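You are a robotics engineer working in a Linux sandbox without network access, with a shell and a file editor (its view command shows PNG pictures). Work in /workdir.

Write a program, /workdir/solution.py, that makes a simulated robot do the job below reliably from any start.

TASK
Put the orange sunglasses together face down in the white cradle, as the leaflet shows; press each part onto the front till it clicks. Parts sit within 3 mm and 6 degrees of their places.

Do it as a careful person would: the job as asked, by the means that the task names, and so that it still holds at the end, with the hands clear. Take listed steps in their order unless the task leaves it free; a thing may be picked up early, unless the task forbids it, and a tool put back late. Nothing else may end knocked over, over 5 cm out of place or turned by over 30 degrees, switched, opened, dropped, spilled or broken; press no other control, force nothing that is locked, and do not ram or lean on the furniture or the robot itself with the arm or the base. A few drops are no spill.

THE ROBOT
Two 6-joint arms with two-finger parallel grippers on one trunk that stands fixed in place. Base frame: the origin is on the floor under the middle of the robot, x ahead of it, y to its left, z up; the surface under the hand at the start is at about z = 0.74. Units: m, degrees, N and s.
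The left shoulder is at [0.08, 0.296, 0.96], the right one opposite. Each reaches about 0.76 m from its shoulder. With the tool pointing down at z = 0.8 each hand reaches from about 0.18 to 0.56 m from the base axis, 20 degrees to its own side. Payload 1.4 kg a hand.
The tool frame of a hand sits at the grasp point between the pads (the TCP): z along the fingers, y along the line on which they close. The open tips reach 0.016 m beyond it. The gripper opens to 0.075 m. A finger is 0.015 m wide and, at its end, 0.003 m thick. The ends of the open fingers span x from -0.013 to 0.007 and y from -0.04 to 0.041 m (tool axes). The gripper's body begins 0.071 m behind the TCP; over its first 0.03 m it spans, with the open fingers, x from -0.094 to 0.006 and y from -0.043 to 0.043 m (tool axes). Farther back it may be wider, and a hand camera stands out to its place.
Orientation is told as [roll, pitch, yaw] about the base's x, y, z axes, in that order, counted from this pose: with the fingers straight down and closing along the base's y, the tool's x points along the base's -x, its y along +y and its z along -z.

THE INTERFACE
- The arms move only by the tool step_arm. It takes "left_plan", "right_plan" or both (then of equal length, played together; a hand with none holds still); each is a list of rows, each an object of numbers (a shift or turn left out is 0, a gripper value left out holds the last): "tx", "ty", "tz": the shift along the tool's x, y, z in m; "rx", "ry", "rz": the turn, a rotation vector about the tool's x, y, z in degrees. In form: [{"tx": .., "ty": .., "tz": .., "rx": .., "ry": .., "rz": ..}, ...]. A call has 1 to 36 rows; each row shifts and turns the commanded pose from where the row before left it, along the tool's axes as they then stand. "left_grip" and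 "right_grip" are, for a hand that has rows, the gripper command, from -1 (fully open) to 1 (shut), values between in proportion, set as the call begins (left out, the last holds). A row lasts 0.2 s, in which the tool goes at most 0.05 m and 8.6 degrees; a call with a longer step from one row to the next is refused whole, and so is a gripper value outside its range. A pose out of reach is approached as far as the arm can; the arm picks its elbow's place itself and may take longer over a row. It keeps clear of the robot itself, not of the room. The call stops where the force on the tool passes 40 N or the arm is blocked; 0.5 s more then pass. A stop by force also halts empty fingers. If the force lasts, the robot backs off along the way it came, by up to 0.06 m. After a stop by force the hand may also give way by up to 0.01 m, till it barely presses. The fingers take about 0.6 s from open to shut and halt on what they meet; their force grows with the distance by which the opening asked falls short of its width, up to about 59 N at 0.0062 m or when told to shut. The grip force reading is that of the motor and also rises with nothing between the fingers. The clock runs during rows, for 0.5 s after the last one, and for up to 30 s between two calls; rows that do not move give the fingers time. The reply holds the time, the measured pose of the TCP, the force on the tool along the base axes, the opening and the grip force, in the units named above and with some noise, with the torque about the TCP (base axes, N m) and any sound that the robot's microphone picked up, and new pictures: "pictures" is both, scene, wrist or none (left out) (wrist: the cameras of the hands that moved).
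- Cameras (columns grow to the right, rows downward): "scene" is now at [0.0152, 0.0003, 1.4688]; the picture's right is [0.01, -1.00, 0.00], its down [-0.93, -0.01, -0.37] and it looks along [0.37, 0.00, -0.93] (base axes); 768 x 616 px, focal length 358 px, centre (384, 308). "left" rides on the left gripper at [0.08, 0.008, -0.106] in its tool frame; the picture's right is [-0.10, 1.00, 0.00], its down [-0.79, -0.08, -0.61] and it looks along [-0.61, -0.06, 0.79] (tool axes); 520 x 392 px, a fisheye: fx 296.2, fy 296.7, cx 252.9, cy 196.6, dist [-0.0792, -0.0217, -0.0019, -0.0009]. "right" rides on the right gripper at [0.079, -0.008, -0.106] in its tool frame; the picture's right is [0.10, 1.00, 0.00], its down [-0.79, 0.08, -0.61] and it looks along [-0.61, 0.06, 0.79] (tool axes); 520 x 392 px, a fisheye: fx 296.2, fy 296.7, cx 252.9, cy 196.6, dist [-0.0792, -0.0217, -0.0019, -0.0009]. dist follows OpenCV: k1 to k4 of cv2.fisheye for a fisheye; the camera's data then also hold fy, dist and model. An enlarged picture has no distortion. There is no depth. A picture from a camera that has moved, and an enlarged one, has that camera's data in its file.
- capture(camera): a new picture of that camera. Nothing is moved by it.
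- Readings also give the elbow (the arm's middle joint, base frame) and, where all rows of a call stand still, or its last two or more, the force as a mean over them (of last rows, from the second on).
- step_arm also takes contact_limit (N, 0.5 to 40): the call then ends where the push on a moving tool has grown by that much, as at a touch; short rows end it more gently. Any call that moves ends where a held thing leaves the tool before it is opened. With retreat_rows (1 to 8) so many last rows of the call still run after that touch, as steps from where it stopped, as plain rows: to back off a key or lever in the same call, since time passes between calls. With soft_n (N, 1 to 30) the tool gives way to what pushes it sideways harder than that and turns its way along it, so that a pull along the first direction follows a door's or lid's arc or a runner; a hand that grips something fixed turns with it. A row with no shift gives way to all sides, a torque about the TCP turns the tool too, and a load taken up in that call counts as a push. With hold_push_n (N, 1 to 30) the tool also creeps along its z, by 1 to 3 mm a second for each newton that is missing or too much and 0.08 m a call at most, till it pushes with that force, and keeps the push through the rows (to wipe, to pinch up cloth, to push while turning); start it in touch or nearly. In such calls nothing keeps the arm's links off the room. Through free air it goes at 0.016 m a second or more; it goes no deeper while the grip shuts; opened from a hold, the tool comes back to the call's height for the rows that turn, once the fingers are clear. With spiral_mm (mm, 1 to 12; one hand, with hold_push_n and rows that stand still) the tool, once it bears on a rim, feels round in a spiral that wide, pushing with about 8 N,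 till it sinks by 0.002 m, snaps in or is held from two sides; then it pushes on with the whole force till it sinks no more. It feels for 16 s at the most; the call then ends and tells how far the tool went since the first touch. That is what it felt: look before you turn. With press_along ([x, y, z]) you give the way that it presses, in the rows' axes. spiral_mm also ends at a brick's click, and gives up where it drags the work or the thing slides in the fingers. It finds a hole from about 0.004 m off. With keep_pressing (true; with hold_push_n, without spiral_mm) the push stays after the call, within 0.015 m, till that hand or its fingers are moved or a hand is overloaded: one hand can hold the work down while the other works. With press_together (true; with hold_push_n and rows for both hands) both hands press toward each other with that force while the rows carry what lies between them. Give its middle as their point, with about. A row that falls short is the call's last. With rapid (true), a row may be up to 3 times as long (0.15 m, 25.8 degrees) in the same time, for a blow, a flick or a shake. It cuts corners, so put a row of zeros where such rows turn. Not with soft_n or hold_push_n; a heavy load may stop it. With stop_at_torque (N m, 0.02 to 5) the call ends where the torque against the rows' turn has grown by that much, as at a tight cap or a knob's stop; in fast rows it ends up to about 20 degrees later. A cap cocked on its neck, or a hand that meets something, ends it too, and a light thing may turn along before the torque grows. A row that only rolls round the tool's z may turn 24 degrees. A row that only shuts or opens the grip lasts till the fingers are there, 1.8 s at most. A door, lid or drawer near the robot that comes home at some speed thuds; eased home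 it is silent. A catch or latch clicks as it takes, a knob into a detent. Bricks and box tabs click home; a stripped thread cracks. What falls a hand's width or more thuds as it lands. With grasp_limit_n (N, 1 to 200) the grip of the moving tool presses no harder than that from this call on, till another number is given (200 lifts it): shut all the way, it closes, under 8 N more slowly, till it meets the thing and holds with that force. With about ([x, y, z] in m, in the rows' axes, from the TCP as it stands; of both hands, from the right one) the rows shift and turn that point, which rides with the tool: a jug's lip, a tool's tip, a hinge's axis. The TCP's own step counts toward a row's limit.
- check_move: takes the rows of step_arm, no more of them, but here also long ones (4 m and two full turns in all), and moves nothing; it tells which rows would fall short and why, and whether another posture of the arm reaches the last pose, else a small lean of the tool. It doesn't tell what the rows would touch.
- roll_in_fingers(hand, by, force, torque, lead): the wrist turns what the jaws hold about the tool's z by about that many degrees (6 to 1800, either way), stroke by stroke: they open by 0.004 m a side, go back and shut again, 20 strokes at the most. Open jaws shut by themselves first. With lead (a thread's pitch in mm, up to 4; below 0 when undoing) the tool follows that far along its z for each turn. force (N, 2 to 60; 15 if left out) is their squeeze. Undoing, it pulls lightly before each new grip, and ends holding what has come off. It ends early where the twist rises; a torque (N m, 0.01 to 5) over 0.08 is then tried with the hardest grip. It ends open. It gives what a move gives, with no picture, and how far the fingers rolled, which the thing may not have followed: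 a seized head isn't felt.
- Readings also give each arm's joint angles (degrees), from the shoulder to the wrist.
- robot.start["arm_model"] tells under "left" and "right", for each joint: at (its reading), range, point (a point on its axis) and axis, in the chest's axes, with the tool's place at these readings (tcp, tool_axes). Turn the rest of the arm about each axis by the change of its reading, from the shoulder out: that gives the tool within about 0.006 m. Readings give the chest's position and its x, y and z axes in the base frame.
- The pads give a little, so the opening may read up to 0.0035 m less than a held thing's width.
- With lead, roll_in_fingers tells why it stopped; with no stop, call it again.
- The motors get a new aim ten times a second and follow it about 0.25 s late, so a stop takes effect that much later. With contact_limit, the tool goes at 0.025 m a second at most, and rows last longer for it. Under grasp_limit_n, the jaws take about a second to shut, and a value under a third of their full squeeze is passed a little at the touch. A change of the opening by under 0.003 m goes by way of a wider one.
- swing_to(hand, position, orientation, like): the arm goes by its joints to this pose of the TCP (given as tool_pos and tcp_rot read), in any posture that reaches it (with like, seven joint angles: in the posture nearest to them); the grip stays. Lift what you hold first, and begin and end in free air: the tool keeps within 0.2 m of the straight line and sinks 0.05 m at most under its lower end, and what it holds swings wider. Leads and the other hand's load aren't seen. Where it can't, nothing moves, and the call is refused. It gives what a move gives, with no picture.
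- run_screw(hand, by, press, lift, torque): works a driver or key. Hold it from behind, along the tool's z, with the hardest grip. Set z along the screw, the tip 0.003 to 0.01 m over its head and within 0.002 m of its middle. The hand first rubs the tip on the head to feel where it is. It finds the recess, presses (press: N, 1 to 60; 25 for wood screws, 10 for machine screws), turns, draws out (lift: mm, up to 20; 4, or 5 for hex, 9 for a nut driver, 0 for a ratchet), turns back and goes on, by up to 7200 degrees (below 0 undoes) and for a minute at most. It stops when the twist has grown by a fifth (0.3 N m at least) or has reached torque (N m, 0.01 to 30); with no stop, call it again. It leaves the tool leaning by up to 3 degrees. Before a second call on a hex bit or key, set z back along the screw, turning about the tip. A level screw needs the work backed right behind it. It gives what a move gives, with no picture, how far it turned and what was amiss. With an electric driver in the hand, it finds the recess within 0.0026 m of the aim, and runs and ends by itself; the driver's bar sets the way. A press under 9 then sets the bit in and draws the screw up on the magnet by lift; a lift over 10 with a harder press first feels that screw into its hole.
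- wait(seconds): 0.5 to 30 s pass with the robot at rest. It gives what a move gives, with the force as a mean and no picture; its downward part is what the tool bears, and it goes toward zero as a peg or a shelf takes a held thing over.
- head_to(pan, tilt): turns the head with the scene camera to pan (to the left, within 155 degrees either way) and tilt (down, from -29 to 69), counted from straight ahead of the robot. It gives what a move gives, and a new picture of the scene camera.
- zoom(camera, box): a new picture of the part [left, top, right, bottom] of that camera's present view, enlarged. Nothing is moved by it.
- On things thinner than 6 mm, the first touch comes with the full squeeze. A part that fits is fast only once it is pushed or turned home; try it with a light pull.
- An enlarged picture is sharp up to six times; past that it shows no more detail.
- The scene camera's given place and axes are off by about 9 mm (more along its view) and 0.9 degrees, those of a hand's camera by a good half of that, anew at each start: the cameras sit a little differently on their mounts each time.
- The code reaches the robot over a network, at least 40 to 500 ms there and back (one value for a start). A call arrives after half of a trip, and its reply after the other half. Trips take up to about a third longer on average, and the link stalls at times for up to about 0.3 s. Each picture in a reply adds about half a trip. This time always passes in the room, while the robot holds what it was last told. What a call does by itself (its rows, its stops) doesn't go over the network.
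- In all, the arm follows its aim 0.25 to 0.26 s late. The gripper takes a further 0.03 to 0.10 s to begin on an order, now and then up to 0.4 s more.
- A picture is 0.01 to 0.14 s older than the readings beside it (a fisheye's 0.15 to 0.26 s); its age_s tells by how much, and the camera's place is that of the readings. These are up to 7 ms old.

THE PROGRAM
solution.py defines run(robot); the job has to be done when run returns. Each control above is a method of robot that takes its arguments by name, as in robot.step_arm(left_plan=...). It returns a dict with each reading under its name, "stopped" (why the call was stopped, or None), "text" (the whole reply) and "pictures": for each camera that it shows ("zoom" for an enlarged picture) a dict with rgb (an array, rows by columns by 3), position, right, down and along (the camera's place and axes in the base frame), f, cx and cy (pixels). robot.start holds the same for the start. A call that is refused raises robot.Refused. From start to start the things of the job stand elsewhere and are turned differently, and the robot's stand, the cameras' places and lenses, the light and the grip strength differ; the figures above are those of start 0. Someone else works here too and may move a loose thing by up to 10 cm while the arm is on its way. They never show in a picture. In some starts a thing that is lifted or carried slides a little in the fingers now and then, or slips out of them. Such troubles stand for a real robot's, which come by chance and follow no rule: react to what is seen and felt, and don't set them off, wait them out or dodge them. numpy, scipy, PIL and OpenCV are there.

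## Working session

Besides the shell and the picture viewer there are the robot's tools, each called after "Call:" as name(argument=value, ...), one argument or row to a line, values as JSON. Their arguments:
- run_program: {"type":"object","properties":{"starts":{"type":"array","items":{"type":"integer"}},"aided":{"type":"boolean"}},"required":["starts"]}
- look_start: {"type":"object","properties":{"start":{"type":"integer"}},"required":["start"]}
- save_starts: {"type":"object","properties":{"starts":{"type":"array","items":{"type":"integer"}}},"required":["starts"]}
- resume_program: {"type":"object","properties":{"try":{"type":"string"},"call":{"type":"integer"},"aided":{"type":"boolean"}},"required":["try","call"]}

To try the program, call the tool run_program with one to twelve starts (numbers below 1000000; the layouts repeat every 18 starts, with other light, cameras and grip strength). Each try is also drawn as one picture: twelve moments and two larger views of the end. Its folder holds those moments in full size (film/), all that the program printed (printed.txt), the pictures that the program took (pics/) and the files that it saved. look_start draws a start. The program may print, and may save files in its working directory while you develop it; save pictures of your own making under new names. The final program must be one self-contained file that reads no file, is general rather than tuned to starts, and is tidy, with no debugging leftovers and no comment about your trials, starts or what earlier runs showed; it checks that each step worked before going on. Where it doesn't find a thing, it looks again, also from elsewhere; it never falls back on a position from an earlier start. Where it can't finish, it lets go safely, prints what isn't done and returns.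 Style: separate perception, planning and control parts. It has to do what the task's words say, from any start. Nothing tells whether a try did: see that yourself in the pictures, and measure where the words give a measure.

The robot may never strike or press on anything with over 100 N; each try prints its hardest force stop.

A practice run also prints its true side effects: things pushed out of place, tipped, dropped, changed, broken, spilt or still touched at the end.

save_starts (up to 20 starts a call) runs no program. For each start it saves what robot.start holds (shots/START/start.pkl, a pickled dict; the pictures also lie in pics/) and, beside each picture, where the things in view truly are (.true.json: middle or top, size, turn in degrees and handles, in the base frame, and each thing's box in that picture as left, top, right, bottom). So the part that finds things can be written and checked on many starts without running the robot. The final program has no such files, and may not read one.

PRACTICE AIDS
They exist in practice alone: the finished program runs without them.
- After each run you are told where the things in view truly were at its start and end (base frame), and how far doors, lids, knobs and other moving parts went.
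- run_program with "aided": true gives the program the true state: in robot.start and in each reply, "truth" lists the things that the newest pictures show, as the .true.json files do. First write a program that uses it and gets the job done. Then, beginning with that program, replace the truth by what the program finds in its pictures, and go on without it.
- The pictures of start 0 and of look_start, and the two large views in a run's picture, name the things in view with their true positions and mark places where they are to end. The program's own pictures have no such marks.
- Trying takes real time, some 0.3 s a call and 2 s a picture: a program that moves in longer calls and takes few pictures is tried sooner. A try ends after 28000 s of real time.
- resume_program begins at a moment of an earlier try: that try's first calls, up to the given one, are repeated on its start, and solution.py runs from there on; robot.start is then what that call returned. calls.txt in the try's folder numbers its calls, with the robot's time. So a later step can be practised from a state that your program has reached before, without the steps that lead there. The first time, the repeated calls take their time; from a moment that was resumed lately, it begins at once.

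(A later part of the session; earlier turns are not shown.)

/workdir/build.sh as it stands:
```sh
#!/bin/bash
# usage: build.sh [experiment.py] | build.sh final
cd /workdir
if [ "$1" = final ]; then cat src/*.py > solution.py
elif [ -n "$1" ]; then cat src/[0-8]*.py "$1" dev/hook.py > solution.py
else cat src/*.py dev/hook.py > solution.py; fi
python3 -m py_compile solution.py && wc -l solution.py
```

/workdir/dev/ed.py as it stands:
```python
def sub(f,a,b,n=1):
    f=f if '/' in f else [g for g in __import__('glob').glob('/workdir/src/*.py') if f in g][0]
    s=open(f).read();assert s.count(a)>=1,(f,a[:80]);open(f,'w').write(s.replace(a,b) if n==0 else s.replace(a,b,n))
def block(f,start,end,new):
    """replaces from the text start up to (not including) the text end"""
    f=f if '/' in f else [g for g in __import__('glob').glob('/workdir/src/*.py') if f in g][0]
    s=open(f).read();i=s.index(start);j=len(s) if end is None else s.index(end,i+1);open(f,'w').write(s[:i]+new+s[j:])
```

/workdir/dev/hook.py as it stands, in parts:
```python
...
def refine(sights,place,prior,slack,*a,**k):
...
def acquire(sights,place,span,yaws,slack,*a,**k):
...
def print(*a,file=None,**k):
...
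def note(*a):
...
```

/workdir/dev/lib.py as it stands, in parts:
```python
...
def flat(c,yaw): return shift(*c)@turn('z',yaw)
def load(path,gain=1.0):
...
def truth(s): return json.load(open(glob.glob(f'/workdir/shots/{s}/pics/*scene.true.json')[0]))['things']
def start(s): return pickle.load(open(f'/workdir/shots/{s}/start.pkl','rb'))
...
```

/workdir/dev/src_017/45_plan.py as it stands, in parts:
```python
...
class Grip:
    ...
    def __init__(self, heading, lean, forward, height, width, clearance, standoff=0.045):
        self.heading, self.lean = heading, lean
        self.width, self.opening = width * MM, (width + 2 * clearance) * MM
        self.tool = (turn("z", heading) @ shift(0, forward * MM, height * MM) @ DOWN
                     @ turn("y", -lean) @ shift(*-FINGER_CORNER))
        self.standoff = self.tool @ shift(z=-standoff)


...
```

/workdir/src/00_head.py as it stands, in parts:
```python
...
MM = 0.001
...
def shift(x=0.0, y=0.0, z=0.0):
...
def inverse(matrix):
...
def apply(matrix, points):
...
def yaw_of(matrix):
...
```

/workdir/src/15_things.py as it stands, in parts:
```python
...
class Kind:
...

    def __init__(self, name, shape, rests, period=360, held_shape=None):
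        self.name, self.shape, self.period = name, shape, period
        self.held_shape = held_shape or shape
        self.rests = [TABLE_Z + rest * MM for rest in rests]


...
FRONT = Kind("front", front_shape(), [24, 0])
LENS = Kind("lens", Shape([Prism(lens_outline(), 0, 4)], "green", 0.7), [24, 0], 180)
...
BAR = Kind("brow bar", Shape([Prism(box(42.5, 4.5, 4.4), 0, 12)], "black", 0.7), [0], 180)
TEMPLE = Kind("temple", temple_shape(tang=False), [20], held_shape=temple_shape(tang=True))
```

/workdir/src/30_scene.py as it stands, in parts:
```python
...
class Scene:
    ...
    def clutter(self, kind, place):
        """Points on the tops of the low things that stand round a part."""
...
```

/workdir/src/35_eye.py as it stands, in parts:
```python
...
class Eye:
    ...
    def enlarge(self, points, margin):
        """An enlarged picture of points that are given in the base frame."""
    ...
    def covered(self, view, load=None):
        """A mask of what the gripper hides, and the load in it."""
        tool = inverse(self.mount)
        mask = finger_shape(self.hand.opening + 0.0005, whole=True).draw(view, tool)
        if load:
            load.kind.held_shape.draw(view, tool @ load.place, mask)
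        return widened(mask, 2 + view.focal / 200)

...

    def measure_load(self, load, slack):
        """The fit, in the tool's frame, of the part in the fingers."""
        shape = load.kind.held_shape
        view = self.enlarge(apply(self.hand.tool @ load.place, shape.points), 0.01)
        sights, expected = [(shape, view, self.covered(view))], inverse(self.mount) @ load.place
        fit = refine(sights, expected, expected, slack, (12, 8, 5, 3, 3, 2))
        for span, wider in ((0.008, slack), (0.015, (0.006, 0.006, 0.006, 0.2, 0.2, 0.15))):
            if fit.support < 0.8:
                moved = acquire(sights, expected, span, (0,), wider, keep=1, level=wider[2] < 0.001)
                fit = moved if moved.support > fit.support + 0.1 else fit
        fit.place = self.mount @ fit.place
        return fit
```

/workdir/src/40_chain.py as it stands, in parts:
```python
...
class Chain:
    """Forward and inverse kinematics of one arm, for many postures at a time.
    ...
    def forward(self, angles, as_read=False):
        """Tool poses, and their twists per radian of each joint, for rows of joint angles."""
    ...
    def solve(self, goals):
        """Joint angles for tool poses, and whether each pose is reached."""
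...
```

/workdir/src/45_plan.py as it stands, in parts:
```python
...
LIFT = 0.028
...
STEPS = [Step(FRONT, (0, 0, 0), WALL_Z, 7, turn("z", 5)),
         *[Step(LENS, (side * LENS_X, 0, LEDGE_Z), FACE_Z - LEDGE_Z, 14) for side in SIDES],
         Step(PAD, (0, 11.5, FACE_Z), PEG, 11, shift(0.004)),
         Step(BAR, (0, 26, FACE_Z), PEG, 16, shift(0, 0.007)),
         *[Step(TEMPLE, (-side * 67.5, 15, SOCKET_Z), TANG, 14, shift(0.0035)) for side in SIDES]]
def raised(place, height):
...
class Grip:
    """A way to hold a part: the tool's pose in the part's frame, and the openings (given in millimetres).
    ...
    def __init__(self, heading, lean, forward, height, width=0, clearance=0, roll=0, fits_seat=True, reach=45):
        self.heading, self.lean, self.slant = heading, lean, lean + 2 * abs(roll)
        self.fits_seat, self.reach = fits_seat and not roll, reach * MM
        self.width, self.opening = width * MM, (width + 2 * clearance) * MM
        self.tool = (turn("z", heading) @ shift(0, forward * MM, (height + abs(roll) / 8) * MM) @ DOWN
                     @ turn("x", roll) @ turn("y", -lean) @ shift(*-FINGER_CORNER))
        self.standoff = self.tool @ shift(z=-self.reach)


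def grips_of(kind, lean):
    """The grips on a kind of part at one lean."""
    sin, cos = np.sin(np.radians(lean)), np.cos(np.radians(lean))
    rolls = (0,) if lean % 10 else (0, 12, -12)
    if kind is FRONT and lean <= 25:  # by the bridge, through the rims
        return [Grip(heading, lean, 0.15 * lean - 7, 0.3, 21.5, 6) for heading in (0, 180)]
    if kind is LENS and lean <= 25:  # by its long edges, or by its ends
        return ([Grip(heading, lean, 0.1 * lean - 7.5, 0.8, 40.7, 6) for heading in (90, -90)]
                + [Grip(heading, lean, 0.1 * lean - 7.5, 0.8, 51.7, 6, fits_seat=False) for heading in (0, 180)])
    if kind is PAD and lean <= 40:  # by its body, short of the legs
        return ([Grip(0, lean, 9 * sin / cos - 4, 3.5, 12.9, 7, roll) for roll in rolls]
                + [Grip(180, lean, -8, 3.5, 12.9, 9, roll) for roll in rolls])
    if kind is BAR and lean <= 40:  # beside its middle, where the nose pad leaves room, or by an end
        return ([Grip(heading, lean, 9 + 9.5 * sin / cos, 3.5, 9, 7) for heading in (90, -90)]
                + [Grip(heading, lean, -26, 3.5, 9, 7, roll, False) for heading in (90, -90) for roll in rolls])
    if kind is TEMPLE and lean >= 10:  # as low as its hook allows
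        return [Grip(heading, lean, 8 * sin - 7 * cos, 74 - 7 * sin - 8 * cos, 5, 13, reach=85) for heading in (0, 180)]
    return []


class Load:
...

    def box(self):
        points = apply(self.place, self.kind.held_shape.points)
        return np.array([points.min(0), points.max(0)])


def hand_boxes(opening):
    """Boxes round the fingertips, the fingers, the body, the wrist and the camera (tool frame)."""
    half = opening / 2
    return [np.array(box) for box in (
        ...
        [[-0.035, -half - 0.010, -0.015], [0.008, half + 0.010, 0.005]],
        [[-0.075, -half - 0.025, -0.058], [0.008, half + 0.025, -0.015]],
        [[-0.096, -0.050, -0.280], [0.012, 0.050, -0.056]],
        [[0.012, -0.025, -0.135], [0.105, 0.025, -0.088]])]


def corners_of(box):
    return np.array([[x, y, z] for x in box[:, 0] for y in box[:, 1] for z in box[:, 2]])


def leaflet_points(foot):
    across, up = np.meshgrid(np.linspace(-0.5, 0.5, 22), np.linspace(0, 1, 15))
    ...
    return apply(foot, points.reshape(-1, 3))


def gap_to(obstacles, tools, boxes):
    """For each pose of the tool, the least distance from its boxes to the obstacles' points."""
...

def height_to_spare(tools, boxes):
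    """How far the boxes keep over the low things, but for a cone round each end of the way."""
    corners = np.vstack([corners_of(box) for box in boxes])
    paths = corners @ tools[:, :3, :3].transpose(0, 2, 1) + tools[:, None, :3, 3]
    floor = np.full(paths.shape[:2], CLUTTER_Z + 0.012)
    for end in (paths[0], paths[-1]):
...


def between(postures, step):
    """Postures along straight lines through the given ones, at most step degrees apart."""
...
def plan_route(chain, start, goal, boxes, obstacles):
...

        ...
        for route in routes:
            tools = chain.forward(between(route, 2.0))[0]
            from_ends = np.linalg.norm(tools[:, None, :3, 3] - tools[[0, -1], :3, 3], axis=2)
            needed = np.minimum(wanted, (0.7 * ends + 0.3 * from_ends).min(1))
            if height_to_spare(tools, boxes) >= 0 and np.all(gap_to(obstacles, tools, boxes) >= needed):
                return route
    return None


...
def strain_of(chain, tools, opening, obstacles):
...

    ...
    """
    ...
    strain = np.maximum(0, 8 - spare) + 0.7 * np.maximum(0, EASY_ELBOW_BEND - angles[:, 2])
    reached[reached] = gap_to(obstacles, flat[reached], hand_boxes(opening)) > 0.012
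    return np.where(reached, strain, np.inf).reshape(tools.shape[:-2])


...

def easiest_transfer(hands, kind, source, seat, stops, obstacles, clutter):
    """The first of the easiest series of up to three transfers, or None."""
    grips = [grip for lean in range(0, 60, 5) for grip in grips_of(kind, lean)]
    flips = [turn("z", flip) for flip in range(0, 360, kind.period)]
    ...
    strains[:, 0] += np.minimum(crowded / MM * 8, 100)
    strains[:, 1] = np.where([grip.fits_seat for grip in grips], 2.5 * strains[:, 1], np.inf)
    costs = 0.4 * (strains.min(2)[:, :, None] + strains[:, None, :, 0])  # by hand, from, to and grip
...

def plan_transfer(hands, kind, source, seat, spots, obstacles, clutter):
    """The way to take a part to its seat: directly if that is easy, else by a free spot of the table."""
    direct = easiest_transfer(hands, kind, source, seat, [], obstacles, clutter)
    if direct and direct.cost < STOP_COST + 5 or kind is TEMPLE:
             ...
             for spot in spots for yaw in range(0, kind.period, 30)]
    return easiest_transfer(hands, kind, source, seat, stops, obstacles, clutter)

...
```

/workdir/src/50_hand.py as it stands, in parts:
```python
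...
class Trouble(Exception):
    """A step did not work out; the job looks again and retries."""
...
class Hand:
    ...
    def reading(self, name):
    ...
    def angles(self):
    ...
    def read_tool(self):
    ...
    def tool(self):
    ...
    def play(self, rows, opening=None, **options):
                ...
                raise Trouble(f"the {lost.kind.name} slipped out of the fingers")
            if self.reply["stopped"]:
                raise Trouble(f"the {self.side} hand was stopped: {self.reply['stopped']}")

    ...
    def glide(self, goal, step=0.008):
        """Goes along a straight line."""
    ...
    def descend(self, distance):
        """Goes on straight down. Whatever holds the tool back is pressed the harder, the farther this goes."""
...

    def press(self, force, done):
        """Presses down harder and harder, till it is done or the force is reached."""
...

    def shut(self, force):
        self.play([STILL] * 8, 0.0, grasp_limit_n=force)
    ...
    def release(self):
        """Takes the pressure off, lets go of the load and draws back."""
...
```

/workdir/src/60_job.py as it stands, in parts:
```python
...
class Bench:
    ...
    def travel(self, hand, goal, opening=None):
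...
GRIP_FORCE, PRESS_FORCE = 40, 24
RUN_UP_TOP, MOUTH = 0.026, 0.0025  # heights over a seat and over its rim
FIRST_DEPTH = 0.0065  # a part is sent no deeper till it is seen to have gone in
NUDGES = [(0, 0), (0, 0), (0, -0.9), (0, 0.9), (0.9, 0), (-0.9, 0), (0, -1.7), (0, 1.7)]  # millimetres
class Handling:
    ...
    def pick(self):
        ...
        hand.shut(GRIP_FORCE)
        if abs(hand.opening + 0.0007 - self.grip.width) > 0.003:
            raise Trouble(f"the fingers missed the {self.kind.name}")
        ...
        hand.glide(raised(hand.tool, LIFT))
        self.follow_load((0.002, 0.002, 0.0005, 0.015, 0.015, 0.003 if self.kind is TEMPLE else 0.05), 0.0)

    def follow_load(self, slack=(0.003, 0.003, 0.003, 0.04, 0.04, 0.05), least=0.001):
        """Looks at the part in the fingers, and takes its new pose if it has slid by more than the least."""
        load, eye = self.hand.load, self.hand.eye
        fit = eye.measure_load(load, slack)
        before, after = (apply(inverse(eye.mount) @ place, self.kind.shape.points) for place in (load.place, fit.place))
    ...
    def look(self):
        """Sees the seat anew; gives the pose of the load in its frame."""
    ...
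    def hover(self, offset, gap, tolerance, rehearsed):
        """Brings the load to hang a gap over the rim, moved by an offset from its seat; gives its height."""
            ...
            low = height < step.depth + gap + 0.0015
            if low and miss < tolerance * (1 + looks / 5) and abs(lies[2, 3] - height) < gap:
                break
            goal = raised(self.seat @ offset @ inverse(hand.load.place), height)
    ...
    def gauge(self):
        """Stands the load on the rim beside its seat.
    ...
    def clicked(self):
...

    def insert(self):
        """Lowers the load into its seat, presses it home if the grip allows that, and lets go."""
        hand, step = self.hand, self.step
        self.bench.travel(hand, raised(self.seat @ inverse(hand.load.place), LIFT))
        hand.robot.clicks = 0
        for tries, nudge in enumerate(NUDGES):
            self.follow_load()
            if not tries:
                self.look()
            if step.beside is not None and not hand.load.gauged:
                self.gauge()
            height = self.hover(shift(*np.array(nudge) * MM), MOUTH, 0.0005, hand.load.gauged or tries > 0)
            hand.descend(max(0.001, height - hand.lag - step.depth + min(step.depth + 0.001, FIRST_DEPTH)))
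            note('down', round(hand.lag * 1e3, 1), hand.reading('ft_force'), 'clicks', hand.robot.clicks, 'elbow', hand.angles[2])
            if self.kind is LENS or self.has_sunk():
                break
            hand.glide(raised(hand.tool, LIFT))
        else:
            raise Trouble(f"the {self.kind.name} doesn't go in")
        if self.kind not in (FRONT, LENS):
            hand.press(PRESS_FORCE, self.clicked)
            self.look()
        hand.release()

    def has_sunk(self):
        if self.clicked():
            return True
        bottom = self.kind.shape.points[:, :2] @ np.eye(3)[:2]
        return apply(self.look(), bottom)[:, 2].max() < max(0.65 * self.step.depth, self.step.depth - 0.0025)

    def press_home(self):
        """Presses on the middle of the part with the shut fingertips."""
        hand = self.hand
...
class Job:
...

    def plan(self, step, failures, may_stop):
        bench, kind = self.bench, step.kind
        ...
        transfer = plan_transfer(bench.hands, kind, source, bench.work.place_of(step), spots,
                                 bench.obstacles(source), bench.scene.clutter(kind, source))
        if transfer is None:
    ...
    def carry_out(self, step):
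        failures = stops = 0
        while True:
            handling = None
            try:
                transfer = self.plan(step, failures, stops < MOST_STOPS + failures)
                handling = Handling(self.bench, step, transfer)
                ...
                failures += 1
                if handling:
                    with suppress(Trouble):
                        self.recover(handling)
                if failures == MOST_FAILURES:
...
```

```bash
cd /workdir; cat > /tmp/e.py <<'EOF'
exec(open('dev/ed.py').read())
sub('15_things','held_shape=None','whole=None');sub('15_things','self.held_shape = held_shape or shape','self.whole = whole or shape  # with what is not of its colour')
sub('15_things','held_shape=temple_shape','whole=temple_shape')
sub('35_eye','load.kind.held_shape.draw','load.kind.whole.draw')
sub('45_plan','self.kind.held_shape.points','self.kind.whole.points')
block('35_eye','    def measure_load',None,'''    def measure_load(self, load, slide, swivel):
        """The fit, in the tool's frame, of the part in the fingers, which may have moved by about so much."""
        shape = load.kind.shape
        view = self.enlarge(apply(self.hand.tool @ load.place, shape.points), 0.01)
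        sights, expected = [(shape, view, self.covered(view))], inverse(self.mount) @ load.place
        fit = refine(sights, expected, expected, load.slack(slide, swivel), (12, 8, 5, 3, 3, 2))
        for span, slack in ((0.008, load.slack(slide, swivel)), (0.015, load.slack([0.005] * 3, 0.2))):
            if fit.support < 0.7:
                moved = acquire(sights, expected, span, (0,), slack, keep=1)
                fit = moved if moved.support > fit.support + 0.15 else fit
        fit.place = self.mount @ fit.place
        return fit
''')
sub('45_plan','''    def box(self):
''','''    def slack(self, slide, swivel):
        """How the part may move, along and about its own axes: flat sides keep lying against the pads."""
        if self.kind in (FRONT, LENS):
            return np.r_[slide, swivel, swivel, 0.05]
        across = np.abs(self.grip.tool[:3, 1]) > 0.7
        return np.r_[np.where(across, 0.001, slide), np.where(across, swivel, [0.015, 0.015, 0.005 if self.kind is TEMPLE else 0.03])]

    def box(self):
''')
sub('60_job','self.follow_load((0.002, 0.002, 0.0005, 0.015, 0.015, 0.003 if self.kind is TEMPLE else 0.05), 0.0)','self.follow_load((0.002, 0.002, 0.0005), 0.015, 0.0)')
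sub('60_job','def follow_load(self, slack=(0.003, 0.003, 0.003, 0.04, 0.04, 0.05), least=0.001):','def follow_load(self, slide=(0.002, 0.002, 0.002), swivel=0.04, least=0.001):')
sub('60_job','fit = eye.measure_load(load, slack)','fit = eye.measure_load(load, slide, swivel)')
# pad grip
sub('45_plan','Grip(180, lean, -8, 3.5, 12.9, 9, roll)','Grip(180, lean, min(0.36 * lean - 13.5, -7), 3.5, 12.9, 8, roll)')
sub('60_job','self.grip.width) > 0.003:','self.grip.width) > 0.0035:')
# body
sub('45_plan','''def height_to_spare(tools, boxes):
    """How far the boxes keep over the low things, but for a cone round each end of the way."""
    corners = np.vstack([corners_of(box) for box in boxes])
    paths = corners @ tools[:, :3, :3].transpose(0, 2, 1) + tools[:, None, :3, 3]
''','''def clears_body(chain, angles, boxes):
    """For each posture, whether the boxes keep off the plate that the arms stand on, and off the shoulders."""
    x, y, z = np.moveaxis(corners_at(chain.forward(angles, as_read=True)[0], boxes), -1, 0)
    return ~np.any((x < 0.171) & (z < 0.85) | (x < 0.13) & (np.abs(np.abs(y) - 0.296) < 0.085) & (z < 1.05), 1)


def height_to_spare(tools, boxes):
    """How far the boxes keep over the low things, but for a cone round each end of the way."""
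    paths = corners_at(tools, boxes)
''')
block('45_plan','def corners_of(box):','def leaflet_points','''def corners_at(tools, boxes):
    """For each pose of the tool, where the corners of its boxes are."""
    corners = np.array([[x, y, z] for box in boxes for x in box[:, 0] for y in box[:, 1] for z in box[:, 2]])
    return corners @ tools[:, :3, :3].transpose(0, 2, 1) + tools[:, None, :3, 3]


''')
sub('45_plan','''            tools = chain.forward(between(route, 2.0))[0]
''','''            postures = between(route, 2.0)
            tools = chain.forward(postures)[0]
''')
sub('45_plan','''            if height_to_spare(tools, boxes) >= 0 and np.all(gap_to(obstacles, tools, boxes) >= needed):
''','''            if (height_to_spare(tools, boxes) >= 0 and np.all(gap_to(obstacles, tools, boxes) >= needed)
                    and np.all(clears_body(chain, postures, boxes) | (from_ends.min(1) < 0.02))):
''')
sub('45_plan','''    reached[reached] = gap_to(obstacles, flat[reached], hand_boxes(opening)) > 0.012
''','''    boxes = hand_boxes(opening)
    if reached.any():
        reached[reached] = (gap_to(obstacles, flat[reached], boxes) > 0.012) & clears_body(chain, angles[reached], boxes)
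''')
# shunning
sub('45_plan','def easiest_transfer(hands, kind, source, seat, stops, obstacles, clutter):\n    """The first of the easiest series of up to three transfers, or None."""',
 'def easiest_transfer(hands, kind, source, seat, stops, obstacles, clutter, failed):\n    """The first of the easiest series of up to three transfers, or None. What keeps failing is shunned."""')
sub('45_plan','''    strains[:, 1] = np.where(''','''    strains[:, 0] += [[[25 * sum(tried.hand is hand and tried.grip.heading == grip.heading for tried in failed[1:])
                        for grip in grips]] for hand in hands]
    strains[:, 1] = np.where(''')
sub('45_plan','def plan_transfer(hands, kind, source, seat, spots, obstacles, clutter):','def plan_transfer(hands, kind, source, seat, spots, obstacles, clutter, failed):')
sub('45_plan','source, seat, [], obstacles, clutter)','source, seat, [], obstacles, clutter, failed)')
sub('45_plan','return easiest_transfer(hands, kind, source, seat, stops, obstacles, clutter)','return easiest_transfer(hands, kind, source, seat, stops, obstacles, clutter, failed)')
sub('60_job','def plan(self, step, failures, may_stop):','def plan(self, step, failures, failed, may_stop):')
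sub('60_job','bench.scene.clutter(kind, source))','bench.scene.clutter(kind, source), failed)')
sub('60_job','''        failures = stops = 0
''','''        failures, stops, failed = 0, 0, []
''')
sub('60_job','self.plan(step, failures, stops','self.plan(step, failures, failed, stops')
sub('60_job','''                if handling:
''','''                if handling:
                    failed.append(handling)
''')
sub('50_hand','''            if self.reply["stopped"]:
''','''            if "out of reach" in self.reply["text"]:
                raise Trouble(f"the {self.side} hand fell short")
            if self.reply["stopped"]:
''')
# bounded press
block('50_hand','    def press(self','    def shut','''    def press(self, force, travel, done):
        """Presses down harder and harder till it is done, or till the force or the travel is used up."""
        floor = self.read_tool[2, 3] - travel
        while (not done() and self.reading("ft_force")[2] < force and self.lag < force / 1200
               and self.read_tool[2, 3] > floor):
            self.descend(0.004)
            note('press', round(self.lag * 1e3, 1), self.reading('ft_force'), self.robot.clicks)

''')
block('60_job','    def insert(self):','    def press_home','''    def insert(self):
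        """Lowers the load into its seat and lets go."""
        hand, step = self.hand, self.step
        self.bench.travel(hand, raised(self.seat @ inverse(hand.load.place), LIFT))
        hand.robot.clicks = 0
        for tries, nudge in enumerate(NUDGES):
            self.follow_load()
            if not tries:
                self.look()
            if step.beside is not None and not hand.load.gauged:
                self.gauge()
            height = self.hover(shift(*np.array(nudge) * MM), MOUTH, 0.0005, hand.load.gauged or tries > 0)
            if self.clicked() or self.lower(height):
                return hand.release()
            hand.glide(raised(hand.tool, LIFT))
        raise Trouble(f"the {self.kind.name} doesn't go in")

    def lower(self, height):
        """Takes the load down from a height, and presses it if the grip allows that; tells whether it may be let go."""
        hand, depth = self.hand, self.step.depth
        hand.descend(max(0.001, height - hand.lag - depth + min(depth + 0.001, FIRST_DEPTH)))
        note('down', round(hand.lag * 1e3, 1), hand.reading('ft_force'), 'clicks', hand.robot.clicks, 'elbow', hand.angles[2])
        if self.kind is LENS or self.clicked():
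            return True
        height = apply(self.look(), self.kind.shape.points * [1, 1, 0])[:, 2].max()
        if height > max(0.65 * depth, depth - 0.0025):
            return False
        if self.kind is not FRONT:
            hand.press(PRESS_FORCE, height + 0.003, self.clicked)
        return self.kind is not TEMPLE or self.clicked()

''')
sub('60_job','''        hand.press(PRESS_FORCE, self.clicked)
        hand.glide''','''        hand.press(PRESS_FORCE, self.step.depth + 0.004, self.clicked)
        hand.glide''')
sub('60_job','''            if low and miss < tolerance * (1 + looks / 5) and abs(lies[2, 3] - height) < gap:
''','''            if self.clicked() or low and miss < tolerance * (1 + looks / 5) and abs(lies[2, 3] - height) < gap:
''')
EOF
python3 /tmp/e.py && ./build.sh; cat dev/t8.py
```

```text
1837 solution.py
exec(open('/workdir/dev/lib.py').read())
import time
CR=pickle.load(open('/workdir/dev/cradles.pkl','rb'))
class H: pass
for s in (0,4,13):
    st=start(s);hands=[]
    for side in ('left','right'):
        h=H();h.side=side;h.chain=Chain(st,side);hands.append(h)
    class R:
        def head_to(self,**k): return st
    S=Scene(R());S.look(0,0)
    T=truth(s);cr=flat((*CR[s][:2,3],.762),yaw_of(CR[s]))
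    def P(t):
        k={'frame front':FRONT,'sun lens':LENS,'nose pad':PAD,'brow bar':BAR,'temple arm':TEMPLE}[t['name']]
        z=t['foot_top_z'][0]+(0.009 if k is TEMPLE else 0)
        return k,flat((*t['centre'][:2],z),t['yaw'])@shift(*-k.shape.middle[:2])
    parts=[P(t) for t in T if t['name'] in('frame front','sun lens','nose pad','brow bar','temple arm')]
    out=f'{s:2d} lf={S.leaflet is not None}'
    temples=[p for k,p in parts if k is TEMPLE];done=[]
    for step in STEPS:
        if step.kind in (FRONT,TEMPLE): continue
        c=sorted([p for k,p in parts if k is step.kind and not any(p is d for d in done)],key=lambda p:-p[1,3])
        if not c: out+=' |'+step.kind.name[:3]+' unseen';continue
        src=c[0];done.append(src)
        obs=[apply(p,TEMPLE.shape.points[::20]) for p in temples if not any(p is d for d in done)]
        if step is STEPS[-1]: obs.append(apply(cr@STEPS[-2].seat,TEMPLE.shape.points[::20]))
        if S.leaflet is not None: obs.append(leaflet_points(S.leaflet))
        obs=np.vstack(obs) if obs else np.zeros((0,3))
        spots=S.free_spots(0.03+np.abs(step.kind.shape.points[:,:2]).max())
        out+=' |'+step.kind.name[:1]
        for leg in range(3):
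            t0=time.time();tr=plan_transfer(hands,step.kind,src,cr@step.seat,spots,obs,S.clutter(step.kind,src) if leg==0 else np.zeros((0,3)))
            if tr is None: out+=f' NONE({len(spots)})';break
            out+=f' {tr.hand.side[0]}{tr.grip.lean}/{tr.grip.slant}c{tr.cost:.0f}'+(f'[{time.time()-t0:.0f}s]' if time.time()-t0>1.5 else '')
            if tr.stop is None: out+=f"e{tr.hand.chain.solve(cr@step.seat@tr.grip.tool)[0][0,2]:.0f}";break
            src=tr.stop;out+=' >'
    print(out,flush=True)
```

```bash
cd /workdir; sed -i 's/^for s in (0,4,13):/for s in range(18):/; s/if step.kind in (FRONT,TEMPLE): continue/pass/; s/if leg==0 else np.zeros((0,3)))/if leg==0 else np.zeros((0,3)),[])/' dev/t8.py; timeout 560 python3 dev/t8.py
```

```text
 0 lf=True |f l5/5c4e62 |l l10/10c7e62 |l l0/0c0e69 |n r0/0c25[7s] > l10/10c7e65 |b l20/20c19e67 |t r50/50c35e64 |t r20/20c14e65
 1 lf=False |f l0/0c0e73 |l l5/5c4e64 |l l0/0c18[3s] > l0/0c0e82 |n r0/0c18[5s] > l0/0c0e68 |b r0/0c0e83 |t r40/40c28e106 |t r10/10c7e105
 2 lf=False |f l10/10c10e56 |l l20/20c14e60 |l l5/5c4e60 |n r15/15c10e64 |b r20/20c16e58 |t r40/40c28e74 |t r15/15c10e74
 3 lf=True |f l5/5c5e72 |l l0/0c1e62 |l l0/0c0e79 |n l10/10c26[7s] > l5/5c4e65 |b l0/0c4e80 |t r55/55c49e48 |t r30/30c21e67
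 4 lf=False |f l0/0c0e86 |l l0/0c0e84 |l l0/0c0e98 |n r30/30c21e64 |b l0/24c28[8s] > l0/0c0e80 |t l45/45c35e137 |t r20/20c14e67
 5 lf=True |f l0/0c0e77 |l l0/0c0e71 |l l0/0c0e89 |n l0/0c18[8s] > l0/0c0e71 |b r25/25c18e64 |t r40/40c29e61 |t r15/15c10e72
 6 lf=True |f l10/10c9e102 |l l0/0c0e89 |l l0/0c0e110 |n r20/20c26[7s] > l0/0c0e83 |b l10/10c23[10s] > l0/0c0e100 |t l40/40c28e133 |t r25/25c18e62
 7 lf=True |f l20/20c17e72 |l l25/25c18e62 |l l0/0c4e70 |n r35/35c27[6s]e59 |b l30/30c24[9s]e57 |t r55/55c40e59 |t r30/30c21e66
 8 lf=False |f l0/0c0e90 |l l0/0c0e83 |l l0/0c0e99 |n l5/5c5e91 |b r15/15c10e63 |t r35/35c24e63 |t r10/10c7e78
 9 lf=False |f l0/0c0e91 |l l0/0c0e83 |l NONE(10) |n l40/64c45[5s] > l0/0c0e86 |b l0/0c3e81 |t NONE(10) |t r10/10c7e83
10 lf=True |f l20/20c16e58 |l l25/25c28[4s]e46 |l l20/20c14e60 |n r0/0c36[7s] > l25/25c18e61 |b r40/40c32[9s]e55 |t r45/45c32e64 |t r30/30c21e78
11 lf=True |f l5/5c4e81 |l l0/0c0e70 |l l0/0c0e86 |n l15/15c24[7s] > l0/0c0e66 |b l0/0c0e65 |t l35/35c25e118 |t r20/20c15e64
12 lf=False |f l0/0c0e89 |l l0/0c0e81 |l l0/0c0e98 |n l25/25c18e112 |b r10/10c7e61 |t r35/35c24e69 |t r10/10c7e83
13 lf=True |f l15/15c11e60 |l l25/25c18e62 |l l10/10c7e61 |n l20/20c14e63 |b r30/30c53[8s] > l30/30c22e60 |t r40/40c28e64 |t r15/15c14e62
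14 lf=True |f l0/0c0e92 |l l0/0c0e93 |l l0/0c0e112 |n r15/15c24[8s] > l0/0c0e86 |b l5/5c4e101 |t l35/35c24e130 |t r30/30c21e65
15 lf=True |f l5/5c6e82 |l l0/0c0e69 |l l0/0c0e87 |n r15/15c10e61 |b l0/0c0e65 |t r40/40c28e63 |t r15/15c10e75
16 lf=False |f l0/0c0e83 |l l5/5c4e84 |l l0/0c0e94 |n l0/0c18[8s] > l0/0c0e77 |b l0/0c1e75 |t r50/50c35e61 |t r15/15c12e66
17 lf=False |f l0/0c0e98 |l l0/0c0e93 |l l0/0c0e108 |n r15/15c11e60 |b NONE(10) |t l40/40c28e139 |t r10/10c8e70
```

```bash
cd /workdir; python3 - <<'EOF'
exec(open('/workdir/dev/lib.py').read())
CR=pickle.load(open('/workdir/dev/cradles.pkl','rb'))
for s in range(18):
    T=truth(s);print(s,'cr',np.round(CR[s][:2,3]*1e3),' '.join(f"{t['name'][:5]}({t['centre'][0]*1e3:.0f},{t['centre'][1]*1e3:.0f},{t['yaw']:.0f})" for t in T if t['name'] in('frame front','sun lens','nose pad','brow bar','temple arm')))
EOF
```

```text
0 cr [457.  52.] frame(533,283,-83) sun l(328,321,-62) sun l(371,242,-62) nose (365,-57,61) brow (561,120,107) templ(478,-180,-94) templ(474,-240,-94)
1 cr [336. -39.] frame(438,137,-70) sun l(233,176,-97) sun l(222,87,-97) nose (359,-325,134) brow (248,-66,-55) templ(453,-165,-82) templ(461,-224,-82)
2 cr [450.  -8.] frame(532,232,-104) sun l(298,231,-73) sun l(324,145,-73) nose (314,-270,-41) brow (466,-303,-3) templ(536,-155,-97) templ(529,-214,-97)
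3 cr [458.  97.] frame(532,377,-62) sun l(375,278,-107) sun l(349,192,-107) nose (554,219,28) brow (349,-93,49) templ(437,-75,-59) templ(469,-127,-59)
4 cr [402. 105.] frame(485,251,-56) sun l(252,279,-88) sun l(256,189,-88) nose (348,-143,25) brow (547,54,73) templ(480,-109,-84) templ(487,-169,-84)
5 cr [404.  60.] frame(469,292,-99) sun l(366,344,-104) sun l(344,256,-104) nose (298,-45,24) brow (446,-308,77) templ(383,-144,-60) templ(414,-195,-60)
6 cr [408. 134.] frame(555,397,-108) sun l(374,441,-57) sun l(424,366,-57) nose (398,-165,-68) brow (488,63,-127) templ(463,-25,-79) templ(474,-84,-79)
7 cr [500.  54.] frame(612,302,-73) sun l(502,377,-101) sun l(484,289,-101) nose (608,-51,-75) brow (419,-11,122) templ(456,-183,-79) templ(467,-242,-79)
8 cr [364.  59.] frame(440,280,-104) sun l(229,324,-82) sun l(241,234,-82) nose (448,31,-121) brow (285,-198,151) templ(419,-188,-82) templ(427,-248,-82)
9 cr [354.  52.] frame(422,308,-87) sun l(226,322,-95) sun l(218,233,-95) nose (211,-74,-67) brow (446,-23,48) templ(304,-175,-96) templ(298,-234,-96)
10 cr [501.   4.] frame(578,262,-72) sun l(434,251,-76) sun l(455,164,-76) nose (495,-347,16) brow (383,-209,-134) templ(602,-173,-84) templ(609,-233,-84)
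11 cr [430.  87.] frame(528,248,-90) sun l(424,413,-99) sun l(410,324,-99) nose (554,130,43) brow (322,237,-169) templ(498,-70,-108) templ(479,-127,-108)
12 cr [359.  47.] frame(446,255,-122) sun l(277,285,-94) sun l(271,195,-94) nose (220,-11,178) brow (476,-71,-128) templ(370,-153,-86) templ(374,-213,-86)
13 cr [473.   4.] frame(519,207,-80) sun l(361,191,-127) sun l(306,119,-127) nose (345,-60,-49) brow (661,-301,27) templ(492,-185,-100) templ(481,-244,-100)
14 cr [405. 149.] frame(463,416,-102) sun l(278,355,-56) sun l(327,280,-56) nose (254,66,-107) brow (300,-73,141) templ(445,-52,-99) templ(436,-112,-99)
15 cr [404.  52.] frame(537,211,-93) sun l(391,308,-114) sun l(354,225,-114) nose (323,124,19) brow (295,-20,-145) templ(499,-115,-73) templ(517,-172,-73)
16 cr [402.  85.] frame(508,355,-59) sun l(325,368,-111) sun l(292,284,-111) nose (473,143,61) brow (302,58,-105) templ(340,-64,-53) templ(375,-112,-53)
17 cr [358.  95.] frame(406,313,-98) sun l(246,350,-64) sun l(285,269,-64) nose (276,-31,0) brow (208,-241,-147) templ(410,-127,-117) templ(383,-180,-117)
```

```bash
cd /workdir; cat > /tmp/e.py <<'EOF'
exec(open('dev/ed.py').read())
sub('45_plan','''    return ~np.any((x < 0.171) & (z < 0.85) | (x < 0.13) & (np.abs(np.abs(y) - 0.296) < 0.085) & (z < 1.05), 1)
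''','''    plate = (x < 0.171) & (z < 0.85)
    shoulder = (np.hypot(np.maximum(x - 0.08, 0), np.abs(y) - 0.296) < 0.056) & (z < 1.04)
    return ~np.any(plate | shoulder, 1)
''')
sub('45_plan','''        [[-0.075, -half - 0.025, -0.058], [0.008, half + 0.025, -0.015]],
''','''        [[-0.054, -half - 0.018, -0.035], [0.008, half + 0.018, -0.015]],
        [[-0.075, -half - 0.027, -0.058], [0.008, half + 0.027, -0.035]],
''')
sub('45_plan','''        self.heading, self.lean, self.slant = heading, lean, lean + 2 * abs(roll)
        self.fits_seat, self.reach = fits_seat and not roll, reach * MM
''','''        self.heading, self.lean, self.slant = heading, lean, max(lean, -2 * lean) + 2 * abs(roll)
        self.fits_seat, self.reach = fits_seat and not roll and lean >= 0, reach * MM
        height += abs(roll) / 8 + max(0, -lean) / 5
''')
sub('45_plan','(height + abs(roll) / 8) * MM)','height * MM)')
sub('45_plan','range(0, 60, 5) for grip','range(-10, 60, 5) for grip')
sub('45_plan','''[Grip(heading, lean, -26, 3.5, 9, 7, roll, False) for heading in (90, -90) for roll in rolls])''',
'''[Grip(heading, lean, -26, 3.5, 9, 7, roll, False) for heading in (90, -90) for roll in rolls]
                + [Grip(heading, lean, 28, 3.5, 9, 7, 0, False) for heading in (90, -90) if lean <= 10])''')
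sub('45_plan','if kind is FRONT and lean <= 25','if kind is FRONT and 0 <= lean <= 25')
EOF
python3 /tmp/e.py && ./build.sh; sed -i 's/^for s in range(18):/for s,dx in [(s,dx) for s in (1,8,9,12,17) for dx in (0,10)]:/; s/h.chain=Chain(st,side);/h.chain=Chain(st,side);h.chain.errors[6]=dx*MM;/' dev/t8.py; timeout 560 python3 dev/t8.py
```

```text
1842 solution.py
 1 lf=False |f l0/0c0e73 |l l5/5c4e64 |l l0/0c18[3s] > l0/0c0e82 |n r0/0c18[5s] > l0/0c0e68 |b r0/0c0e83 |t r40/40c28e106 |t r10/10c7e105
 1 lf=False |f l0/0c0e76 |l l0/0c18[3s] > r0/0c0e104 |l l0/0c18[3s] > l0/0c0e84 |n r0/0c18[4s] > r0/0c0e91 |b r30/30c21e113 |t r40/40c28e107 |t r10/10c7e108
 8 lf=False |f l0/0c0e90 |l l0/0c0e83 |l l0/0c0e99 |n l5/5c5e91 |b r15/15c10e63 |t r35/35c24e63 |t r10/10c7e78
 8 lf=False |f l0/0c0e92 |l l-10/20c26[3s] > l0/0c0e86 |l l0/0c0e102 |n l5/5c4e94 |b r10/10c9e58 |t r35/35c24e65 |t r10/10c7e81
 9 lf=False |f l0/0c0e91 |l l0/0c0e83 |l l-10/20c26[3s] > l0/0c0e100 |n l-5/10c22[5s] > l0/0c0e86 |b l0/0c3e81 |t NONE(10) |t r10/10c7e83
 9 lf=False |f l0/0c0e94 |l NONE(10) |l NONE(10) |n l-5/10c22[5s] > l0/0c0e89 |b l0/0c1e84 |t NONE(10) |t r10/10c7e86
12 lf=False |f l0/0c0e89 |l l0/0c0e81 |l l0/0c0e98 |n l25/25c18e112 |b r10/10c7e61 |t r35/35c24e69 |t r10/10c7e83
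12 lf=False |f l0/0c0e91 |l l0/0c0e83 |l l0/0c0e101 |n l0/24c28[4s] > l0/0c0e87 |b r10/10c7e65 |t r35/35c24e71 |t r10/10c7e86
17 lf=False |f l0/0c0e98 |l l0/0c0e93 |l l0/0c0e108 |n r15/15c11e60 |b r-5/10c36[7s] > r20/20c14e60 |t l40/40c28e139 |t r10/10c8e70
17 lf=False |f l0/0c0e101 |l l0/0c0e96 |l l0/0c0e110 |n r15/15c10e63 |b r-5/10c36[6s] > r20/20c14e64 |t l40/40c28e141 |t r10/10c7e73
```

```bash
cd /workdir; cat > /tmp/e.py <<'EOF'
exec(open('dev/ed.py').read())
sub('45_plan','(x < 0.171) & (z < 0.85)','(x < 0.168) & (z < 0.848)')
sub('45_plan','< 0.056) & (z < 1.04)','< 0.056 - 0.25 * np.abs(z - 0.965)) & (z < 1.04)')
sub('45_plan','range(-10, 60, 5) for grip','range(-15, 60, 5) for grip')
EOF
python3 /tmp/e.py; cat > dev/t14.py <<'EOF'
exec(open('/workdir/dev/lib.py').read())
CR=pickle.load(open('/workdir/dev/cradles.pkl','rb'))
s=9;st=start(s);T=truth(s);cr=flat((*CR[s][:2,3],.762),yaw_of(CR[s]))
ts=[flat((*t['centre'][:2],.76),t['yaw'])@shift(*-TEMPLE.shape.middle[:2]) for t in T if t['name']=='temple arm']
for side in('right','left'):
  ch=Chain(st,side)
  for nm,pl in (('t0',ts[0]),('t1',ts[1]),('seatL',cr@STEPS[5].seat),('seatR',cr@STEPS[6].seat)):
    out=[]
    for lean in range(10,60,5):
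        g=grips_of(TEMPLE,lean)[0];t=pl@g.tool
        a,ok=ch.solve(np.array([t,raised(t,LIFT),t@shift(z=-g.reach)]));c=clears_body(ch,a,hand_boxes(g.opening))
        out.append(f"{lean}:"+''.join('.' if o and k else 'B' if o else 'x' for o,k in zip(ok,c)))
    print(side,nm,np.round(pl[:2,3],3),*out)
EOF
python3 dev/t14.py;  sed -i 's/for s in (1,8,9,12,17) for dx in (0,10)/for s in (9,) for dx in (0,10,15)/' dev/t8.py; python3 dev/t8.py
```

```text
right t0 [ 0.313 -0.176] 10:... 15:... 20:... 25:... 30:... 35:... 40:... 45:... 50:B.. 55:B..
right t1 [ 0.307 -0.235] 10:... 15:... 20:... 25:... 30:... 35:... 40:B.. 45:B.. 50:BB. 55:xB.
right seatL [0.369 0.119] 10:xxx 15:.xx 20:... 25:... 30:... 35:... 40:... 45:... 50:... 55:...
right seatR [ 0.37  -0.016] 10:... 15:... 20:... 25:... 30:... 35:... 40:... 45:... 50:... 55:...
left t0 [ 0.313 -0.176] 10:xxx 15:xxx 20:.xx 25:... 30:... 35:... 40:... 45:... 50:B.. 55:B..
left t1 [ 0.307 -0.235] 10:xxx 15:xxx 20:xxx 25:xxx 30:xxx 35:xxx 40:xxx 45:Bx. 50:BB. 55:BB.
left seatL [0.369 0.119] 10:... 15:... 20:... 25:... 30:... 35:... 40:... 45:... 50:... 55:...
left seatR [ 0.37  -0.016] 10:... 15:... 20:... 25:... 30:... 35:... 40:... 45:... 50:... 55:...
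 9 lf=False |f l0/0c0e91 |l l0/0c0e83 |l l-5/10c22[3s] > l0/0c0e100 |n l-5/10c22[5s] > l0/0c0e86 |b l0/0c3e81 |t l40/40c28e134 |t r10/10c7e83
 9 lf=False |f l0/0c0e94 |l l-10/20c26[3s] > l0/0c0e86 |l l-10/20c26[3s] > l0/0c0e103 |n l-5/10c22[4s] > l0/0c0e89 |b l0/0c1e84 |t NONE(10) |t r10/10c7e86
 9 lf=False |f l0/0c0e95 |l l-15/30c30[3s] > l0/0c0e87 |l l-10/20c26[3s] > l0/0c0e104 |n l-5/10c22[4s] > l0/0c0e91 |b l0/0c1e85 |t NONE(10) |t r10/10c7e87
```

```bash
cd /workdir; cat >> dev/t14.py <<'EOF'
obs=apply(ts[1],TEMPLE.shape.points[::20])
for nm,pl in (('t0',ts[0]),('seatL',cr@STEPS[5].seat)):
  for lean in range(10,60,5):
    g=grips_of(TEMPLE,lean)[0];t=pl@g.tool;tt=np.array([t,raised(t,LIFT),t@shift(z=-g.reach)])
    print(nm,lean,[np.round(gap_to(obs,tt,[b])*1e3).astype(int).tolist() for b in hand_boxes(g.opening)])
EOF
python3 dev/t14.py | tail -20 | head -12
```

```text
t0 10 [[37, 37, 42], [32, 32, 44], [24, 24, 56], [15, 21, 73], [10, 35, 92], [51, 74, 128]]
t0 15 [[37, 37, 42], [32, 32, 44], [24, 24, 56], [15, 20, 72], [10, 34, 92], [51, 73, 128]]
t0 20 [[37, 37, 42], [32, 32, 44], [24, 24, 56], [15, 19, 72], [10, 34, 92], [52, 73, 129]]
t0 25 [[37, 37, 42], [32, 32, 44], [24, 24, 56], [15, 19, 73], [10, 33, 92], [54, 73, 130]]
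t0 30 [[37, 37, 42], [32, 32, 45], [24, 24, 57], [15, 19, 73], [11, 33, 93], [57, 73, 131]]
t0 35 [[37, 37, 43], [32, 32, 46], [24, 24, 58], [15, 19, 75], [12, 33, 94], [59, 73, 133]]
t0 40 [[37, 37, 44], [32, 32, 47], [24, 24, 60], [15, 19, 76], [13, 33, 96], [62, 74, 135]]
t0 45 [[37, 37, 46], [32, 32, 49], [24, 24, 62], [15, 19, 78], [15, 33, 97], [66, 74, 138]]
t0 50 [[37, 37, 49], [32, 32, 51], [24, 24, 64], [15, 19, 80], [17, 33, 99], [69, 75, 141]]
t0 55 [[37, 37, 52], [32, 32, 53], [24, 24, 66], [15, 20, 82], [20, 34, 102], [73, 76, 144]]
seatL 10 [[336, 337, 337], [331, 332, 333], [323, 324, 328], [314, 316, 323], [306, 310, 321], [328, 332, 349]]
seatL 15 [[336, 337, 335], [331, 331, 331], [322, 323, 326], [313, 315, 321], [305, 308, 318], [327, 331, 347]]
```

```bash
cd /workdir; cat > /tmp/e.py <<'EOF'
exec(open('dev/ed.py').read())
sub('45_plan','[[-0.075, -half - 0.027, -0.058], [0.008, half + 0.027, -0.035]]','[[-0.075, -half - 0.027, -0.065], [0.008, half + 0.027, -0.035]]')
sub('45_plan','[[-0.096, -0.050, -0.280], [0.012, 0.050, -0.056]]','[[-0.096, -0.046, -0.280], [0.012, 0.046, -0.065]]')
sub('45_plan','boxes) > 0.012) & clears','boxes) > 0.01) & clears')
EOF
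python3 /tmp/e.py; ./build.sh; python3 dev/t8.py
```

```text
1842 solution.py
 9 lf=False |f l0/0c0e91 |l l0/0c0e83 |l l-5/10c22[3s] > l0/0c0e100 |n l-5/10c22[4s] > l0/0c0e86 |b l0/0c3e81 |t r30/30c21e63 |t r10/10c7e83
 9 lf=False |f l0/0c0e94 |l l-10/20c26[3s] > l0/0c0e86 |l l-10/20c26[3s] > l0/0c0e103 |n l-5/10c22[4s] > l0/0c0e89 |b l0/0c1e84 |t r30/30c21e65 |t r10/10c7e86
 9 lf=False |f l0/0c0e95 |l l-15/30c30[3s] > l0/0c0e87 |l l-10/20c26[3s] > l0/0c0e104 |n l-5/10c22[4s] > l0/0c0e91 |b l0/0c1e85 |t r30/30c21e66 |t r10/10c7e87
```

Call:
run_program(
  starts=[1,9],
  aided=true,
)

```text
start 1: the program ran to its end; ended at 948 s after 608 calls; force stops 0; side effects: none; picture: runs/023_start1/film.png
truly, at the start (base frame, m): frame front middle [0.438, 0.137, 0.771], turned -70.0 degrees; sun lens middle [0.233, 0.176, 0.766], turned -97.0 degrees; sun lens middle [0.222, 0.087, 0.766], turned -97.0 degrees; nose pad middle [0.359, -0.325, 0.746], turned 134.0 degrees; brow bar middle [0.248, -0.066, 0.746], turned -55.0 degrees; temple arm middle [0.453, -0.165, 0.82], turned -82.0 degrees; temple arm middle [0.461, -0.224, 0.82], turned -82.0 degrees; lens holder middle [0.227, 0.132, 0.752], turned -97.0 degrees; frame rest middle [0.435, 0.136, 0.752], turned -70.0 degrees; temple holder middle [0.466, -0.193, 0.75], turned -82.0 degrees; leaflet middle [0.671, -0.031, 0.873], turned -85.0 degrees
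truly, at the end (base frame, m): frame front middle [0.36, -0.049, 0.769], turned -90.0 degrees; sun lens middle [0.356, -0.083, 0.768], turned -90.0 degrees; sun lens middle [0.357, -0.014, 0.768], turned 90.0 degrees; nose pad middle [0.362, -0.049, 0.773], turned -91.0 degrees; brow bar middle [0.383, -0.049, 0.773], turned 90.0 degrees; temple arm middle [0.385, -0.174, 0.756], turned -81.0 degrees; temple arm middle [0.363, 0.018, 0.836], turned -90.0 degrees; head block middle [0.317, 0.7, 0.766], turned -90.0 degrees; temple bar middle [0.385, 0.68, 0.748], turned -90.0 degrees; tier beam middle [0.262, 0.779, 0.752], turned -90.0 degrees; temple bar middle [0.439, 0.68, 0.748], turned -90.0 degrees; temple bar middle [0.493, 0.68, 0.748], turned -90.0 degrees; lens holder middle [0.227, 0.132, 0.752], turned -97.0 degrees; temple holder middle [0.466, -0.193, 0.75], turned -82.0 degrees

start 9: the program ran to its end; ended at 385 s after 193 calls; force stops 0; side effects: none; picture: runs/023_start9/film.png
truly, at the start (base frame, m): frame front middle [0.422, 0.308, 0.771], turned -87.0 degrees; sun lens middle [0.226, 0.322, 0.766], turned -95.0 degrees; sun lens middle [0.218, 0.233, 0.766], turned -95.0 degrees; nose pad middle [0.211, -0.074, 0.746], turned -67.0 degrees; brow bar middle [0.446, -0.023, 0.746], turned 48.0 degrees; temple arm middle [0.304, -0.175, 0.82], turned -96.0 degrees; temple arm middle [0.298, -0.234, 0.82], turned -96.0 degrees; lens holder middle [0.222, 0.278, 0.752], turned -95.0 degrees; frame rest middle [0.419, 0.308, 0.752], turned -87.0 degrees; temple holder middle [0.31, -0.205, 0.75], turned -96.0 degrees; leaflet middle [0.598, 0.052, 0.873], turned -89.0 degrees
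truly, at the end (base frame, m): frame front middle [0.359, 0.05, 0.769], turned -90.0 degrees; sun lens middle [0.244, -0.006, 0.742], turned -119.0 degrees; sun lens middle [0.305, 0.212, 0.742], turned 1.0 degrees; nose pad middle [0.211, -0.074, 0.746], turned -67.0 degrees; brow bar middle [0.446, -0.023, 0.746], turned 48.0 degrees; temple arm middle [0.304, -0.175, 0.82], turned -96.0 degrees; temple arm middle [0.298, -0.234, 0.82], turned -96.0 degrees; lens holder middle [0.222, 0.278, 0.752], turned -95.0 degrees; frame rest middle [0.419, 0.308, 0.752], turned -87.0 degrees; temple holder middle [0.31, -0.205, 0.75], turned -96.0 degrees; head block middle [0.317, 0.8, 0.766], turned -90.0 degrees; temple bar middle [0.385, 0.78, 0.748], turned -90.0 degrees; tier beam middle [0.262, 0.879, 0.752], turned -90.0 degrees; temple bar middle [0.493, 0.78, 0.748], turned -90.0 degrees
```

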